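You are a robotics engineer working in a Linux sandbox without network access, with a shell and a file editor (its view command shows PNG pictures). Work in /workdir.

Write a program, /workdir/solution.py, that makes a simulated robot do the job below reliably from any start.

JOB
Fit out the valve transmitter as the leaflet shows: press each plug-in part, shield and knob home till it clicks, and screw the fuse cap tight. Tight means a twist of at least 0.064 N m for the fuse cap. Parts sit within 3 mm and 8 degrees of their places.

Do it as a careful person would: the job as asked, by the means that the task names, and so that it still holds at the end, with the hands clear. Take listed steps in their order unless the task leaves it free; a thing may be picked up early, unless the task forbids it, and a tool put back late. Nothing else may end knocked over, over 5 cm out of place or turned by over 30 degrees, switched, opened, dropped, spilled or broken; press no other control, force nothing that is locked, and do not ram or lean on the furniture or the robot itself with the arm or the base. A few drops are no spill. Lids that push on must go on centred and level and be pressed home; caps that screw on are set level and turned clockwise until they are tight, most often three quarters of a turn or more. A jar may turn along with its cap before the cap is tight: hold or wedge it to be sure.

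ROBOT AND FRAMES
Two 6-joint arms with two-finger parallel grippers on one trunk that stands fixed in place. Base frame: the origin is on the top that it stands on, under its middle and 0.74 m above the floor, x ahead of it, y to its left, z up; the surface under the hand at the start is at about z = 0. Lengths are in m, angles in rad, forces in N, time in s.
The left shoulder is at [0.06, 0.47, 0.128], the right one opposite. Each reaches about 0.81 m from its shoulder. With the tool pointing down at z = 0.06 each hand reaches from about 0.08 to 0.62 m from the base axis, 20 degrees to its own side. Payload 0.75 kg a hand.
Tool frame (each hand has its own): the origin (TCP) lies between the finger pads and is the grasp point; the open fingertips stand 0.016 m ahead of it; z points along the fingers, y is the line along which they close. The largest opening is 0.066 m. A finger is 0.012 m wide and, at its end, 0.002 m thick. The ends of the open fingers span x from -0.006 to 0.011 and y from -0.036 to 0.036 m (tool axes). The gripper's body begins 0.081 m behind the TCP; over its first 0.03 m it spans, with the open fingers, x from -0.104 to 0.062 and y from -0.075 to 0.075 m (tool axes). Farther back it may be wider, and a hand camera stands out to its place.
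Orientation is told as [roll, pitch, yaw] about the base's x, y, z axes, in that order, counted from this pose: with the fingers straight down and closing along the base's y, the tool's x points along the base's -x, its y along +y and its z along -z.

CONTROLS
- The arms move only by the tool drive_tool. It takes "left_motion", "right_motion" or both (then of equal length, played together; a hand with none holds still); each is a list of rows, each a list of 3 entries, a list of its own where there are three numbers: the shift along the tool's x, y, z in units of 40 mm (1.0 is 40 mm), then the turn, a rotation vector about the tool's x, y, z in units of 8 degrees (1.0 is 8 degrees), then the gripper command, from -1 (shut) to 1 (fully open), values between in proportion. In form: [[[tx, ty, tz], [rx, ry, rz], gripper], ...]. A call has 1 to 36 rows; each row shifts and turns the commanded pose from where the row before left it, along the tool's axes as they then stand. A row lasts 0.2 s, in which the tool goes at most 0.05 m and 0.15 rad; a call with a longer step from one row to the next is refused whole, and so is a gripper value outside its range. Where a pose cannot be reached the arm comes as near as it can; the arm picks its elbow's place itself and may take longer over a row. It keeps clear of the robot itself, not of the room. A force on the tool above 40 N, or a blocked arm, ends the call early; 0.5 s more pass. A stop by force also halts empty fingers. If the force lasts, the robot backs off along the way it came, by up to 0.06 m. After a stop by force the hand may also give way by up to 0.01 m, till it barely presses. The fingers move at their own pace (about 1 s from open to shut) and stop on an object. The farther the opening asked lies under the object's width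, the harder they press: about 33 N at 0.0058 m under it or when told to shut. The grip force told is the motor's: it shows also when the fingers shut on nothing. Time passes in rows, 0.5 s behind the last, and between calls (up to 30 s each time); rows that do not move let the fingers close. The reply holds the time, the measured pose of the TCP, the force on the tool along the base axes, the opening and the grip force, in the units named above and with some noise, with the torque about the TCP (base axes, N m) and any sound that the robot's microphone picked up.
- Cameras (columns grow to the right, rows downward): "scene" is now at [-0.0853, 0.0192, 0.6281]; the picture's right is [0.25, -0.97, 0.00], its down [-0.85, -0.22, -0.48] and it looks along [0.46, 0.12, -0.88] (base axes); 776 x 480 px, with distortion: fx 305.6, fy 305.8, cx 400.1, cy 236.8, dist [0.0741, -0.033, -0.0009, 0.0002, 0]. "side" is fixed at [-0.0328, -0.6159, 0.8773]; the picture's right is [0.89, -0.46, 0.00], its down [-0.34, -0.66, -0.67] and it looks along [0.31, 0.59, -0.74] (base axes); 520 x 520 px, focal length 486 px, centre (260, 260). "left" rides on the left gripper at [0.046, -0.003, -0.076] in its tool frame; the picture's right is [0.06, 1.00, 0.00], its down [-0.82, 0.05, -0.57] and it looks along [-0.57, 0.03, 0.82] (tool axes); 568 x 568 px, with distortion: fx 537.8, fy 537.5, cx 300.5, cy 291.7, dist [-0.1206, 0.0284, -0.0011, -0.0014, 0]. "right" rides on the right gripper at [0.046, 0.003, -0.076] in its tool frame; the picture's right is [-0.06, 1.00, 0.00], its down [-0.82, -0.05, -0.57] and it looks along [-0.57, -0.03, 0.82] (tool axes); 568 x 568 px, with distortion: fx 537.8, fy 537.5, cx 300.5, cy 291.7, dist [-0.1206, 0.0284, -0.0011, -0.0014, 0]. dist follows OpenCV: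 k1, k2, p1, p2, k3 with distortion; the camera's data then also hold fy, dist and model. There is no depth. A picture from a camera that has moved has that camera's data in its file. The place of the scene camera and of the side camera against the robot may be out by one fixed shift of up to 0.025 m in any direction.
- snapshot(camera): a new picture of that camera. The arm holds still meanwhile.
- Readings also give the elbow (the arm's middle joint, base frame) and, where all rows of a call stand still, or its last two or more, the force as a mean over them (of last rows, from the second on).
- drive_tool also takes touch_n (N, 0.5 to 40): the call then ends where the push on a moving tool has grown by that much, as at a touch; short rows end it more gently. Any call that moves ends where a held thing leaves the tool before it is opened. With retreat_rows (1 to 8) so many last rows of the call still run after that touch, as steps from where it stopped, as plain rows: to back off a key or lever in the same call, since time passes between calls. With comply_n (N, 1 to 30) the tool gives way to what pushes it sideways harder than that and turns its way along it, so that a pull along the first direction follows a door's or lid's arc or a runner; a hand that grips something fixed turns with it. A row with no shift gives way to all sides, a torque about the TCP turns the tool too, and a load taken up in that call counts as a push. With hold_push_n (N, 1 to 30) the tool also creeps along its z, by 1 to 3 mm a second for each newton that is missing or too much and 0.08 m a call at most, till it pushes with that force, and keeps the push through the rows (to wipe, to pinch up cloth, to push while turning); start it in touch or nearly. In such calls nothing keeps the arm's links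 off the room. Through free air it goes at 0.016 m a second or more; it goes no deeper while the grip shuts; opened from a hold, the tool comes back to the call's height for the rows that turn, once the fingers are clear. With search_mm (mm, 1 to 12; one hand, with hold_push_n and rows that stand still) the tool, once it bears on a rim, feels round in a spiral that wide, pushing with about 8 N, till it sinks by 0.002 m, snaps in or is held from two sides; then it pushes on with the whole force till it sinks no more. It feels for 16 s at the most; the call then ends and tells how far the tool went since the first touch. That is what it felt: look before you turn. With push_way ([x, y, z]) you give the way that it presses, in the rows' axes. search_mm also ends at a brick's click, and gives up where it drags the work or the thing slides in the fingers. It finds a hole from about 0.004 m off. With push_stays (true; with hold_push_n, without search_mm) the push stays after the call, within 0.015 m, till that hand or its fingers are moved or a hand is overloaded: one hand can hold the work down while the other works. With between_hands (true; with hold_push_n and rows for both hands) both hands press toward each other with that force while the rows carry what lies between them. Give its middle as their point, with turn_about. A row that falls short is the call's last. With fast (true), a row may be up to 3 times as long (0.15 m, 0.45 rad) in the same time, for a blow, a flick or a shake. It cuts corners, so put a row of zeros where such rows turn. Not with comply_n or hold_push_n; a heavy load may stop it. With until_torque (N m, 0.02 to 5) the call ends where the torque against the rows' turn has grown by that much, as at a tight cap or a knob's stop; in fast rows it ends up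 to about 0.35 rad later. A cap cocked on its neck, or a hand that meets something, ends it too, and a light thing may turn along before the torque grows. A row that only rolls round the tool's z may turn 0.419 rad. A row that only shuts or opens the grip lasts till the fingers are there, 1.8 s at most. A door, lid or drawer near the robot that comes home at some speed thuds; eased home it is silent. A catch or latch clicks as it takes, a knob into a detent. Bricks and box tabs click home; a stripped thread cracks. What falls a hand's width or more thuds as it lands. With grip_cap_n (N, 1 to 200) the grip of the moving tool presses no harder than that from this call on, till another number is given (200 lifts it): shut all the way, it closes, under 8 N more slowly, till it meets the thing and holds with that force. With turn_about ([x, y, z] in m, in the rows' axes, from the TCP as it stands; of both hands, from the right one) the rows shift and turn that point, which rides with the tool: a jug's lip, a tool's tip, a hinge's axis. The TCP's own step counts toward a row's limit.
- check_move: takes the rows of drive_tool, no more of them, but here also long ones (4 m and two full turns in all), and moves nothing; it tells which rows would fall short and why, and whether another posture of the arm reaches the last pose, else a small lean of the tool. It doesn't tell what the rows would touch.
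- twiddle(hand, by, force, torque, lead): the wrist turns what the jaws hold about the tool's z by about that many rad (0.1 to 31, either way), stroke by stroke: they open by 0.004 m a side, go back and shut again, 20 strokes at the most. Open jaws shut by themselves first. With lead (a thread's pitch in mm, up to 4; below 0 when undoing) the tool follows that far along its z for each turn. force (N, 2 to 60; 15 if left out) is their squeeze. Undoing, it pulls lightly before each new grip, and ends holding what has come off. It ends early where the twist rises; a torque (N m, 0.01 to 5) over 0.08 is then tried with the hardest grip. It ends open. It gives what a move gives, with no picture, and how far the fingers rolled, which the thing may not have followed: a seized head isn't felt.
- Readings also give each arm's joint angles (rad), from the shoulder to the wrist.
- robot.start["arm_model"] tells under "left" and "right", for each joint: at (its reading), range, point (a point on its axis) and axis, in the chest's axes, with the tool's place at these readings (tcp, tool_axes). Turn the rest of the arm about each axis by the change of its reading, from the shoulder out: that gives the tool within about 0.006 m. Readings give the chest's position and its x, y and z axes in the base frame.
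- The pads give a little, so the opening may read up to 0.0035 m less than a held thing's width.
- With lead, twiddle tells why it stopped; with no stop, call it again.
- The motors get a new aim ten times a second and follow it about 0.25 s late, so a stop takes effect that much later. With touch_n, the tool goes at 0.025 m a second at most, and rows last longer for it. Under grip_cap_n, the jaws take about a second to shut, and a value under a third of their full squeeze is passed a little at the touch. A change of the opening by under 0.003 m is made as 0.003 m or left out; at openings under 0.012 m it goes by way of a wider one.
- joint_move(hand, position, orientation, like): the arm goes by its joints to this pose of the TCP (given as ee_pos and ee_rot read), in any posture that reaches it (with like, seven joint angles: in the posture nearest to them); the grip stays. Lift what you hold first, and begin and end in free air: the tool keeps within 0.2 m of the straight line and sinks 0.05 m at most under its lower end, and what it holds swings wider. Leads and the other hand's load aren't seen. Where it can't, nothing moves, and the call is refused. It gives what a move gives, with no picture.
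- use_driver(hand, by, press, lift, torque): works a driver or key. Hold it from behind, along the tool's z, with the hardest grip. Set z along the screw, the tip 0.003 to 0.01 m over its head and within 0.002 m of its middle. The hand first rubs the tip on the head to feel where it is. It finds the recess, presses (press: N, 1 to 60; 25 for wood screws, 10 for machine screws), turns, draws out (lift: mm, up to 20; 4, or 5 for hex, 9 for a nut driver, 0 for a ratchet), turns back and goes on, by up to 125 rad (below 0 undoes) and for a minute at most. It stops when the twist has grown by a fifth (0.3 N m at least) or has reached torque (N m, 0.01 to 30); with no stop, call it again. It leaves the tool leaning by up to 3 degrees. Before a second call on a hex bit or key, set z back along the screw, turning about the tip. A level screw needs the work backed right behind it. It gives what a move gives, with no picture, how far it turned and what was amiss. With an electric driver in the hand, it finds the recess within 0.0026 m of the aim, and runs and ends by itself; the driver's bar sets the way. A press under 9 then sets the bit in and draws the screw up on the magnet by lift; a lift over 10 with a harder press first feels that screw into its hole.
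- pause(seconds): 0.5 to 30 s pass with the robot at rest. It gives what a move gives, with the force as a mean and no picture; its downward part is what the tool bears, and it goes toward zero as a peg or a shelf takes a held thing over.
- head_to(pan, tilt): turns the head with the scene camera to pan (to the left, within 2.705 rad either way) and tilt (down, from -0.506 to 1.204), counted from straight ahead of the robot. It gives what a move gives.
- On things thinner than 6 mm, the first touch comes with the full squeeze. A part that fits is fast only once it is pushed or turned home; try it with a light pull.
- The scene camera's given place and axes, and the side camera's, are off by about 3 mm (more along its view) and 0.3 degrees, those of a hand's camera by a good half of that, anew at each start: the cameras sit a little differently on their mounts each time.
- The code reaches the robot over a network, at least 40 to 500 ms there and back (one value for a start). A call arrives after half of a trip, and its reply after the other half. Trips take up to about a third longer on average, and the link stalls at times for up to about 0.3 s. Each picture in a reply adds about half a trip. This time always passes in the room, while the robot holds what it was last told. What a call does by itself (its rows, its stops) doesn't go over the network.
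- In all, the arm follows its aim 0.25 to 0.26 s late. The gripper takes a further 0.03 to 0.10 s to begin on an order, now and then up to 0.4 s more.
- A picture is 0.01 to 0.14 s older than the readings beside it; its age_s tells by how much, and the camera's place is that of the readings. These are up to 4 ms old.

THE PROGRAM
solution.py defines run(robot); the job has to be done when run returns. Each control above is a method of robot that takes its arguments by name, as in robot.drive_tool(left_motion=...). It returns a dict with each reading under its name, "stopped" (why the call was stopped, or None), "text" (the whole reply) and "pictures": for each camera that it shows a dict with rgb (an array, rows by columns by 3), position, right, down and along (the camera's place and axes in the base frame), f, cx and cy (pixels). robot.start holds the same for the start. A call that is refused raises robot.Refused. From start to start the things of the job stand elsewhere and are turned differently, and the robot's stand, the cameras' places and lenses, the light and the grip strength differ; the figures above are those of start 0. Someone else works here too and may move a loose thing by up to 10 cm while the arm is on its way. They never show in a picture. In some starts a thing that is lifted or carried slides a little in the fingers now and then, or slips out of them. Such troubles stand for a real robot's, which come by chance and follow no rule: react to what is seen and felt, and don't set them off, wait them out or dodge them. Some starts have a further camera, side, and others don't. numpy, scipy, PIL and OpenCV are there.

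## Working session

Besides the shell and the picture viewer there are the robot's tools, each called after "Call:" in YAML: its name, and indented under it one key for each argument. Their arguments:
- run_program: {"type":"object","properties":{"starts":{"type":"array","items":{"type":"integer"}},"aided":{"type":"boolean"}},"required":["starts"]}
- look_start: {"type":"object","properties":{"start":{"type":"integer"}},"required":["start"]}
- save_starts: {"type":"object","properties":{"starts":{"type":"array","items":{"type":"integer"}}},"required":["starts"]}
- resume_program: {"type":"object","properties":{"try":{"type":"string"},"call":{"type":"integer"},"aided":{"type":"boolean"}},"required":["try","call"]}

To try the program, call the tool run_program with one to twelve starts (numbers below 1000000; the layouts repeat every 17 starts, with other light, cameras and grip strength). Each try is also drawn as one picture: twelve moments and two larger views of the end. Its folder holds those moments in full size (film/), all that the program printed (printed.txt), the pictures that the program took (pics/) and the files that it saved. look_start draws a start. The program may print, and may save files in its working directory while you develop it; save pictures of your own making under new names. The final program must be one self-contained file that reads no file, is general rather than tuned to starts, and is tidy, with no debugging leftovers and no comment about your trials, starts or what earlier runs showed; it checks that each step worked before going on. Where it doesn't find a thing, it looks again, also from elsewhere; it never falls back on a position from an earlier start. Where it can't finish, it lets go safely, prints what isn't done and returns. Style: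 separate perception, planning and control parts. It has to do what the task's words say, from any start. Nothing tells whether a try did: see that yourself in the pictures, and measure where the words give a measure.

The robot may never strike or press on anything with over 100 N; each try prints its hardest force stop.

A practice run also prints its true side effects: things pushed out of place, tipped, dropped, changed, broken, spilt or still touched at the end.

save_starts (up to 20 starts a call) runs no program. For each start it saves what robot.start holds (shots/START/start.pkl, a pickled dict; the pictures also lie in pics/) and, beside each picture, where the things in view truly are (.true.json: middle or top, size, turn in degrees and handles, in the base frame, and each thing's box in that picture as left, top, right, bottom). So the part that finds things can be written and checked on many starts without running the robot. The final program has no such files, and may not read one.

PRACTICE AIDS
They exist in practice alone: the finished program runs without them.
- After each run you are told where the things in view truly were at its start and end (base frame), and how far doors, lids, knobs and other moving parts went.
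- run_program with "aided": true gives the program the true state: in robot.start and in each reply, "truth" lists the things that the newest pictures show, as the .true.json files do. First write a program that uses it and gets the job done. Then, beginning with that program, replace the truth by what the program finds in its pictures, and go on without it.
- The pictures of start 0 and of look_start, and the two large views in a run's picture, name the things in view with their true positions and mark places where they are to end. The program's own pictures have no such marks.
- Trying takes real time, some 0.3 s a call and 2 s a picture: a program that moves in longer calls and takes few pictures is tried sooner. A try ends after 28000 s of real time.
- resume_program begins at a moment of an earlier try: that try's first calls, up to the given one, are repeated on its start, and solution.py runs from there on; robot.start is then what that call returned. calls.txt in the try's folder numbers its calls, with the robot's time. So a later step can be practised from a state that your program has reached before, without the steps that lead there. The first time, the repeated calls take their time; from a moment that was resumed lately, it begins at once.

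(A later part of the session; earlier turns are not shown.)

View /workdir/tmp/a.png

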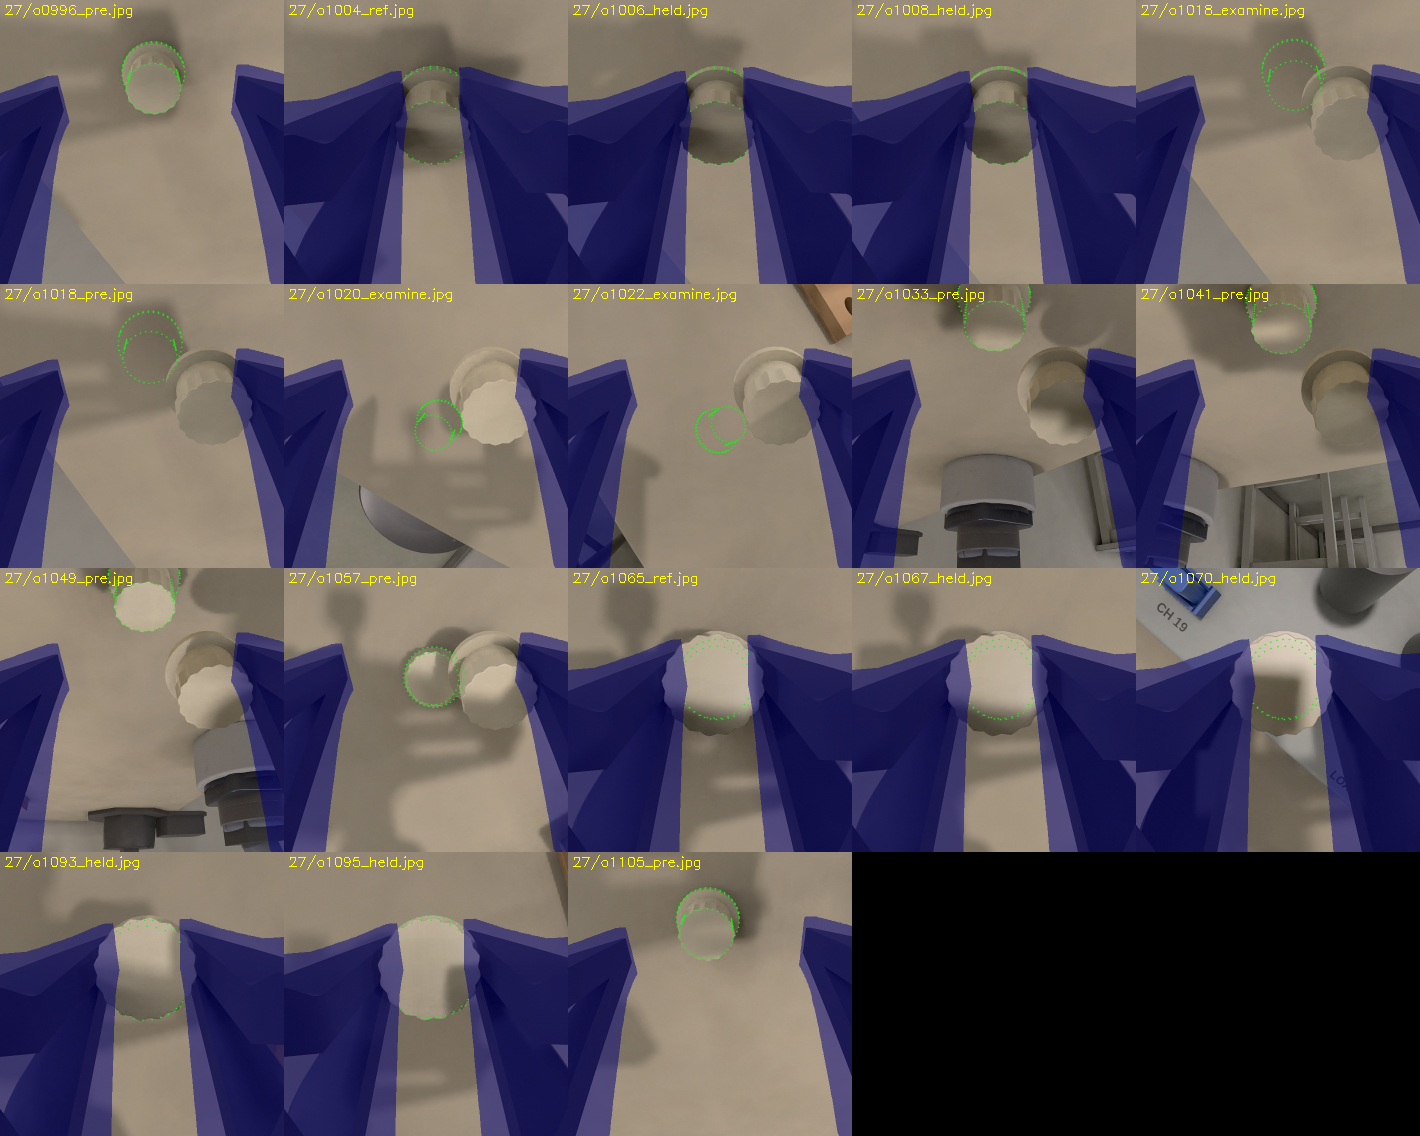

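```bash
cd /workdir && cat dev/sub.py && cat src/j_hold.py src/v_cap.py && cat src/d_chassis.py | sed -n 1,103p
```

```text
def sub(f,a,b,c=1):
    p=f if f.startswith('/') else '/workdir/src/'+f
    s=open(p).read();assert s.count(a)>=1,(f,a);open(p,'w').write(s.replace(a,b) if c==0 else s.replace(a,b,c))
def cut(f,a,b,new):
    p='/workdir/src/'+f;s=open(p).read();i=s.index(a);j=s.index(b,i) if b else len(s);open(p,'w').write(s[:i]+new+s[j:])


# ======================================================================
# Perception: how a part sits in the fingers
# ======================================================================

IN_HAND = (0.0012, 0.0012, 0.0005, 0.01, 0.01, 0.02)
HAND_SLACK = np.array([0.0001] * 3 + [0.0005] * 3)
SLIDES = np.stack(np.meshgrid(*[np.arange(-12, 12.1, 0.5) * MM] * 2), -1).reshape(-1, 2)
TWISTS = np.arange(-12, 12.1, 1.5) * DEG


def finger_plane(tool):
    """A frame between the pads, in whose x-y plane a held part can slide."""
    return tool @ shift(z=0.007) @ spin(X, np.pi / 2)


def squeezed(kind, held):
    """A part's pose in the tool frame once the pads have squared it up and brought it to the middle."""
    centre = (held @ (0, 0, inverse(held)[Z, 3], 1))[:3]
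    if kind.is_round:
        held = aligned(held, Z, unit(held[:3, Z] * (1, 0, 1)), centre)
    else:
        across = np.abs(held[Y, :3]).argmax()
        held = aligned(held, across, np.array([0, np.sign(held[Y, across]), 0]), centre)
    return shift(y=-centre[Y]) @ held


class FineEdges:
    """For eight directions, how far edges stand out from those round them, in the straightened picture at half size."""

    def __init__(self, picture):
        tones, blocked = (cv2.undistort(image, picture.lens, picture.distortion)
                          for image in (picture.tones, picture.blocked.astype(np.uint8)))
        tones = cv2.resize(tones, None, fx=0.5, fy=0.5, interpolation=cv2.INTER_AREA)
        gx, gy = cv2.Sobel(tones, -1, 1, 0) / 8, cv2.Sobel(tones, -1, 0, 1) / 8
        maps = []
        for angle in np.arange(8) * np.pi / 8:
            c, s = np.float32(np.cos(angle)), np.float32(np.sin(angle))
            ends = [(round(4 + way * c), round(4 + way * s)) for way in (-3, 3)]
            stroke = cv2.line(np.zeros((9, 9), np.float32), *ends, 1.0)
            across = np.linalg.norm(cv2.filter2D(c * gy - s * gx, -1, stroke / stroke.sum()), axis=2)
            edge = np.maximum(across - 1.2 * cv2.blur(np.linalg.norm(c * gx + s * gy, axis=2), (3, 3)), 0)
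            edge /= edge + 4
            maps.append(cv2.GaussianBlur(edge, (0, 0), 0.7) - cv2.GaussianBlur(edge, (0, 0), 3))
        self.maps = np.array(maps) * np.pad(blocked[6:-6:2, 6:-6:2] == 0, 3)
        self.focal, self.centre = picture.lens[0, 0] / 2, picture.lens[:2, 2] / 2 - 0.25

    def on_part(self, kind, view):
        """The clearest edges on a part at a pose in the camera's frame: points on it, directions and weights."""
        strengths = self.maps.max(0)
        rows, columns = np.nonzero(strengths > 0.08)
        rays = np.c_[(np.c_[columns, rows] - self.centre) / self.focal, np.ones(len(rows))]
        depth, nearest, least = (np.full(len(rays), 0.02) for _ in range(3))
        for _ in range(30):
            distance = np.min([solid.distance(rays * depth[:, None]) for solid in part_solids(kind, view)], axis=0)
            nearest, least = np.where(distance < least, depth, nearest), np.minimum(distance, least)
            depth = depth + np.clip(distance, 0, 0.02) / 1.2
        strengths, ways = strengths[rows, columns], self.maps.argmax(0)[rows, columns]
        kept = np.flatnonzero(least < 0.0007)
        kept = kept[np.argsort(-strengths[kept])]
        kept = kept[np.sort(np.unique(np.c_[rows, columns][kept] // 3, axis=0, return_index=True)[1])][:350]
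        weights = strengths[kept] / np.sqrt(np.bincount(ways[kept], strengths[kept], 8)[ways[kept]] + 1)
        return move_points(inverse(view), rays[kept] * nearest[kept, None]), ways[kept], weights / (weights.sum() + 0.5)

    def match(self, points, ways, weights):
        """How well each set of points (m, n, 3) in the camera's frame lies on edges that run the given ways."""
        cells = points[..., :2] * (np.float32(self.focal) / points[..., 2:]) + np.float32(self.centre + 0.5)
        cells = np.clip(cells, 0, self.maps.shape[1] - 1).astype(np.int32)
        return self.maps[ways, cells[..., 1], cells[..., 0]] @ weights


class Hold:
    """A part's pose in the tool frame, followed from picture to picture by the edges that it showed last."""

    def __init__(self, kind, picture, tool, guesses):
        self.kind = kind
        fits = [self.fit(picture, tool, tool @ squeezed(kind, guess)) for guess in guesses]
        self.adopt(picture, FineEdges(picture), tool, max(fits, key=lambda fit: fit[1])[0])

    def fit(self, picture, tool, guess):
        prior = pose_prior(self.kind, guess, finger_plane(tool), IN_HAND)
        pose = fit_views([picture], self.kind.outline, guess, prior, (2, 1.4, 1), (), HAND_SLACK)[1][0]
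        evidence = mean_evidence(picture, self.kind.outline, pose)
        trace("   in hand", evidence, to_vector(inverse(guess) @ pose) * 1e3)
        return pose if evidence > LEAST_EVIDENCE else guess, evidence

    def adopt(self, picture, edges, tool, pose):
        self.pose = inverse(tool) @ pose
        points, _, tangents = edge_samples(picture, self.kind.outline, pose)
        self.outline = points, direction_bins(tangents), np.full(len(points), 1 / (len(points) + 15))
        self.imprint = edges.on_part(self.kind, inverse(picture.pose) @ pose)

    def follow(self, picture, tool, was_pushed):
        """Takes in a new picture, in which the part may have slid or twisted; the more likely so after a push."""
        edges, plane, into = FineEdges(picture), finger_plane(tool), inverse(picture.pose)
        twisted = plane @ spin(Z, TWISTS) @ inverse(plane) @ tool @ self.pose
        slides = np.float32(SLIDES @ (into @ plane)[:3, :2].T)[:, None]
        outline, imprint = (np.array([edges.match(np.float32(seen) + slides, ways, weights)
                                      for seen in move_points(into @ twisted, points)])
                            for points, ways, weights in (self.outline, self.imprint))
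        far, unmoved = np.linalg.norm(SLIDES, axis=1) / MM, (len(TWISTS) // 2, len(SLIDES) // 2)
        outline[unmoved] = outline[unmoved[0], far < 1.2].max()     # the last fit may have been a little off
        scores = outline + imprint
        doubts = 0.012 * np.abs(TWISTS[:, None]) / DEG + 0.004 * far + (0.1 if was_pushed else 0.3)
        doubts[unmoved] = 0
        twist, slide = np.unravel_index((scores / max(scores.max(), 0.2) - doubts).argmax(), scores.shape)
        trace("   slide", TWISTS[twist] / DEG, SLIDES[slide] * 1e3, scores[twist, slide], scores[unmoved], scores.max(), "down", -tool[2, [0, 2]])
        guess = shift(*plane[:3, :2] @ SLIDES[slide]) @ twisted[twist]
        self.adopt(picture, edges, tool, self.fit(picture, tool, guess)[0])


# ======================================================================
# Control: screwing the fuse cap tight
# ======================================================================

CAP_GRIP = 20
CAP_HOLD = 0.031
CAP_STEP = 0.15
CAP_PUSH = 2
CAP_STROKES = 6
# The twist as it is read, with the wrist's own friction in it, at which the cap is well past tight.
TIGHT_TWIST = 0.17


def cap_stroke(space, cap, opening):
    """The posture with the hand straight above the cap, and the range through which the wrist can roll there."""
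    q = space.kinematics.joints(cap.pose @ shift(z=CAP_HOLD) @ FINGERS_DOWN)
    rolls = np.arange(-2.85, 2.86, 0.05)
    postures = np.c_[np.tile(q[:5], (len(rolls), 1)), rolls]
    free = np.r_[False, space.clearance(postures, opening) > 0, False]
    starts, ends = np.flatnonzero(free[1:] & ~free[:-1]), np.flatnonzero(free[:-1] & ~free[1:])
    if not len(starts):
        return q, 0.0, 0.0
    longest = (ends - starts).argmax()
    return q, rolls[starts[longest]], rolls[ends[longest] - 1]


def turn_cap(arm, q, last_roll, axis):
    """Rolls the wrist on from a posture, bearing down lightly; gives the angle turned and whether the cap is tight."""
    first_roll, twists = q[5], [0.0]
    while q[5] + CAP_STEP < last_roll:
        tool = arm.kinematics.tool(q) @ spin(Z, CAP_STEP)
        tool[Z, 3] = arm.tool[Z, 3] - 0.0003
        q = arm.kinematics.joints(tool)
        if arm.push(tool, axis, CAP_PUSH, rolling=True):
            break
        twists.append(arm.reply[arm.side + "_torque"][Z])
        if twists[-1] > TIGHT_TWIST and twists[-1] + twists[-2] > 1.6 * TIGHT_TWIST:
            trace("   twists", np.array(twists) * 100)
            return q[5] - first_roll, True
    trace("   twists", np.array(twists) * 100)
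    return q[5] - first_roll, False


def tighten_cap(crew, cap):
    """Turns the cap clockwise, stroke by stroke, until it is found tight again on a fresh grip."""
    opening = HOLDS["fuse cap"][2][0] * MM + 0.007
    strokes = {side: cap_stroke(crew.space(side, [cap], 0.0, PARKED[OTHER_SIDE[side]]), cap, opening) for side in SIDES}
    side = max(SIDES, key=lambda s: strokes[s][2] - strokes[s][1])
    arm, (q, first_roll, last_roll) = crew.arms[side], strokes[side]
    trace("cap stroke", side, first_roll, last_roll)
    if last_roll - first_roll < 1:
        raise Trouble("there is no room to turn the fuse cap")
    start = arm.kinematics.tool(np.r_[q[:5], first_roll])
    crew.park(OTHER_SIDE[side])
    arm.open_to(opening)
    was_tight = False
    for _ in range(int(CAP_STROKES * 5.7 / (last_roll - first_roll))):
        crew.travel(side, arm.kinematics.joints(shift(z=0.03) @ start))
        arm.relax()
        arm.go_straight(start, 0.2, True)
        arm.settle(start, np.array([0, 0, 0.008]), 0.0007)
        arm.set_grip(0, grip_cap_n=CAP_GRIP)
        if abs(arm.opening - opening + 0.0085) > 0.003:
            arm.set_grip(opening, grip_cap_n=FULL_GRIP)
            arm.go_straight(shift(z=0.03) @ arm.tool, 0.3)
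            break
        turned, tight = turn_cap(arm, arm.kinematics.joints(start), last_roll, cap.pose[:3, 3])
        arm.ease_off()
        arm.set_grip(opening, grip_cap_n=FULL_GRIP)
        arm.go_straight(shift(z=0.03) @ arm.tool, 0.3)
        if tight and was_tight and turned < 1:
            return
        was_tight = tight
    raise Trouble("the fuse cap does not get tight")


# ======================================================================
# The transmitter, in mm: x to the back, y to the left, z up from its top
# ======================================================================

DECK_HEIGHT = 0.051
CHAMFER = 1.45
BODY = (-94.8, -149.9, -44.3), (94.8, 149.9, 0)
FOOTPRINT = (-94.8, -149.9, -50), BODY[1]
TRANSFORMER = (29.7, 63, -2), (74.8, 136.6, 60)
TRANSFORMER_BELLS = (18.3, 72.8, 10), (86.3, 126.8, 50)
# x, y, outer radius, inner radius, height
COIL_SOCKET = (56, -114, 18.85, 15.35, 17)
OUTPUT_SOCKETS = [(56, y, 20.55, 16.7, 19) for y in (-48, 18)]
SMALL_SOCKETS = [(-6, y, 13.5, 10.85, 16) for y in (18, -40, -98)]
FUSE_HOLDER = (-12, 124, 8.9, 5.5, 21.9)
SHAFTS = [(-64, y, 3, 0, 15) for y in (-50, -112)]
ROUND_SOCKETS = [COIL_SOCKET, *OUTPUT_SOCKETS, *SMALL_SOCKETS, FUSE_HOLDER]
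# x, y, inner half sizes along x and y, wall, height
RELAY_SOCKET = (-12, 72, 14.35, 14.35, 3.05, 12.8)
CRYSTAL_SOCKETS = {colour: (-62, y, 4.85, 9.85, 3.1, 10) for colour, y in (("red", 118), ("yellow", 68), ("blue", 18))}
SQUARE_SOCKETS = [RELAY_SOCKET, *CRYSTAL_SOCKETS.values()]


def chassis_outline():
    outline = Outline()
    outline.block(*BODY, 3, 8)
    outline.block(*TRANSFORMER, 4.7, 5.5)
    outline.box(*TRANSFORMER_BELLS)
    for x, y, outer, inner, height in ROUND_SOCKETS:
        for z, radius in ((height, outer), (height - CHAMFER, inner), (0, outer), (0, inner)):
            outline.circle(x, y, z, radius, int(1.7 * outer))
        outline.flank(x, y, (outer, 0), (outer, height), 3)
        outline.tube(x, y, 0, height - CHAMFER, inner, outer)
        outline.tube(x, y, 0, height, inner + CHAMFER, outer)
    for x, y, half_x, half_y, wall, height in SQUARE_SOCKETS:
        for z, grown in ((height, wall), (height - CHAMFER, 0), (0, wall), (0, 0)):
            outline.rectangle(x, y, z, half_x + grown, half_y + grown)
        left, right, back, front = y + half_y + wall, y - half_y - wall, x + half_x + wall, x - half_x - wall
        for thickness, top in ((wall, height - CHAMFER), (wall - CHAMFER, height)):
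            outline.box((front, right, 0), (front + thickness, left, top))
            outline.box((back - thickness, right, 0), (back, left, top))
            outline.box((front, right, 0), (back, right + thickness, top))
            outline.box((front, left - thickness, 0), (back, left, top))
    for x, y, radius, _, height in SHAFTS:
        outline.circle(x, y, height, radius, 8)
        outline.flank(x, y, (radius, 3), (radius, height), 3)
        outline.tube(x, y, 0, height, 0, radius)
    return outline


CHASSIS_OUTLINE = chassis_outline()

# What stands round the transmitter, in the same frame: corners of boxes.
RACKS = [((-72, 180, -50), (72, 330, -28.5)), ((-87, -360, -50), (17, -180, -33))]
# The racks' holes for each kind of part: x, y, height of the rim.
RACK_FLOOR = -44.5
RACK_HOLES = {"coil": [(-36, 293, -28.5)], "output valve": [(36, 219, -28.5), (36, 293, -28.5)],
              "relay": [(-36, 219, -28.5)], "small valve": [(-5, y, -33) for y in (-215, -270, -325)],
              "fuse": [(-65, -342, -33)]}
RACK_HOLES |= {colour + " crystal": [(-65, y, -33) for y in (-204, -252, -300)] for colour in CRYSTAL_SOCKETS}
WALLS = [((-700, 610, -50), (700, 900, 900)), ((395, -900, -50), (700, 900, 900))]
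TABLE = (-390, -600), (380, 600)
# The leaflet's frame lies at the middle of its lower edge, x up the sheet.
LEAFLET_SIZE = 300, 420
LEAFLET_LEAN = 60 * DEG


def box_solid(frame, corners):
    return Solid.box(frame, *np.transpose(corners) * MM)


def chassis_solids(chassis):
    boxes = [FOOTPRINT, TRANSFORMER, TRANSFORMER_BELLS, *RACKS, *WALLS]
    boxes += [((x - half_x - wall, y - half_y - wall, 0), (x + half_x + wall, y + half_y + wall, height))
              for x, y, half_x, half_y, wall, height in SQUARE_SOCKETS]
    posts = [Solid.post(chassis @ shift(x * MM, y * MM), outer * MM, 0, height * MM)
             for x, y, outer, _, height in ROUND_SOCKETS + SHAFTS]
    return [box_solid(chassis, corners) for corners in boxes] + posts


def leaflet_solid(leaflet, margin=4):
    length, width = LEAFLET_SIZE
    return box_solid(leaflet, ((-10, -width / 2 - margin, -170), (length + margin, width / 2 + margin, margin)))


def screen_outline(boxes):
    outline = Outline()
    for corners in boxes:
        outline.box(*corners)
    return outline


def leaflet_outline():
    length, width = LEAFLET_SIZE
    outline = screen_outline([((1, 1 - width / 2, -170), (length - 1, width / 2 - 1, -1))])
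    outline.rectangle(length / 2, 0, 0, length / 2, width / 2, 6)
    return outline


LEAFLET_OUTLINE = leaflet_outline()
BULK_OUTLINE = screen_outline([FOOTPRINT, TRANSFORMER, TRANSFORMER_BELLS, *RACKS])
```

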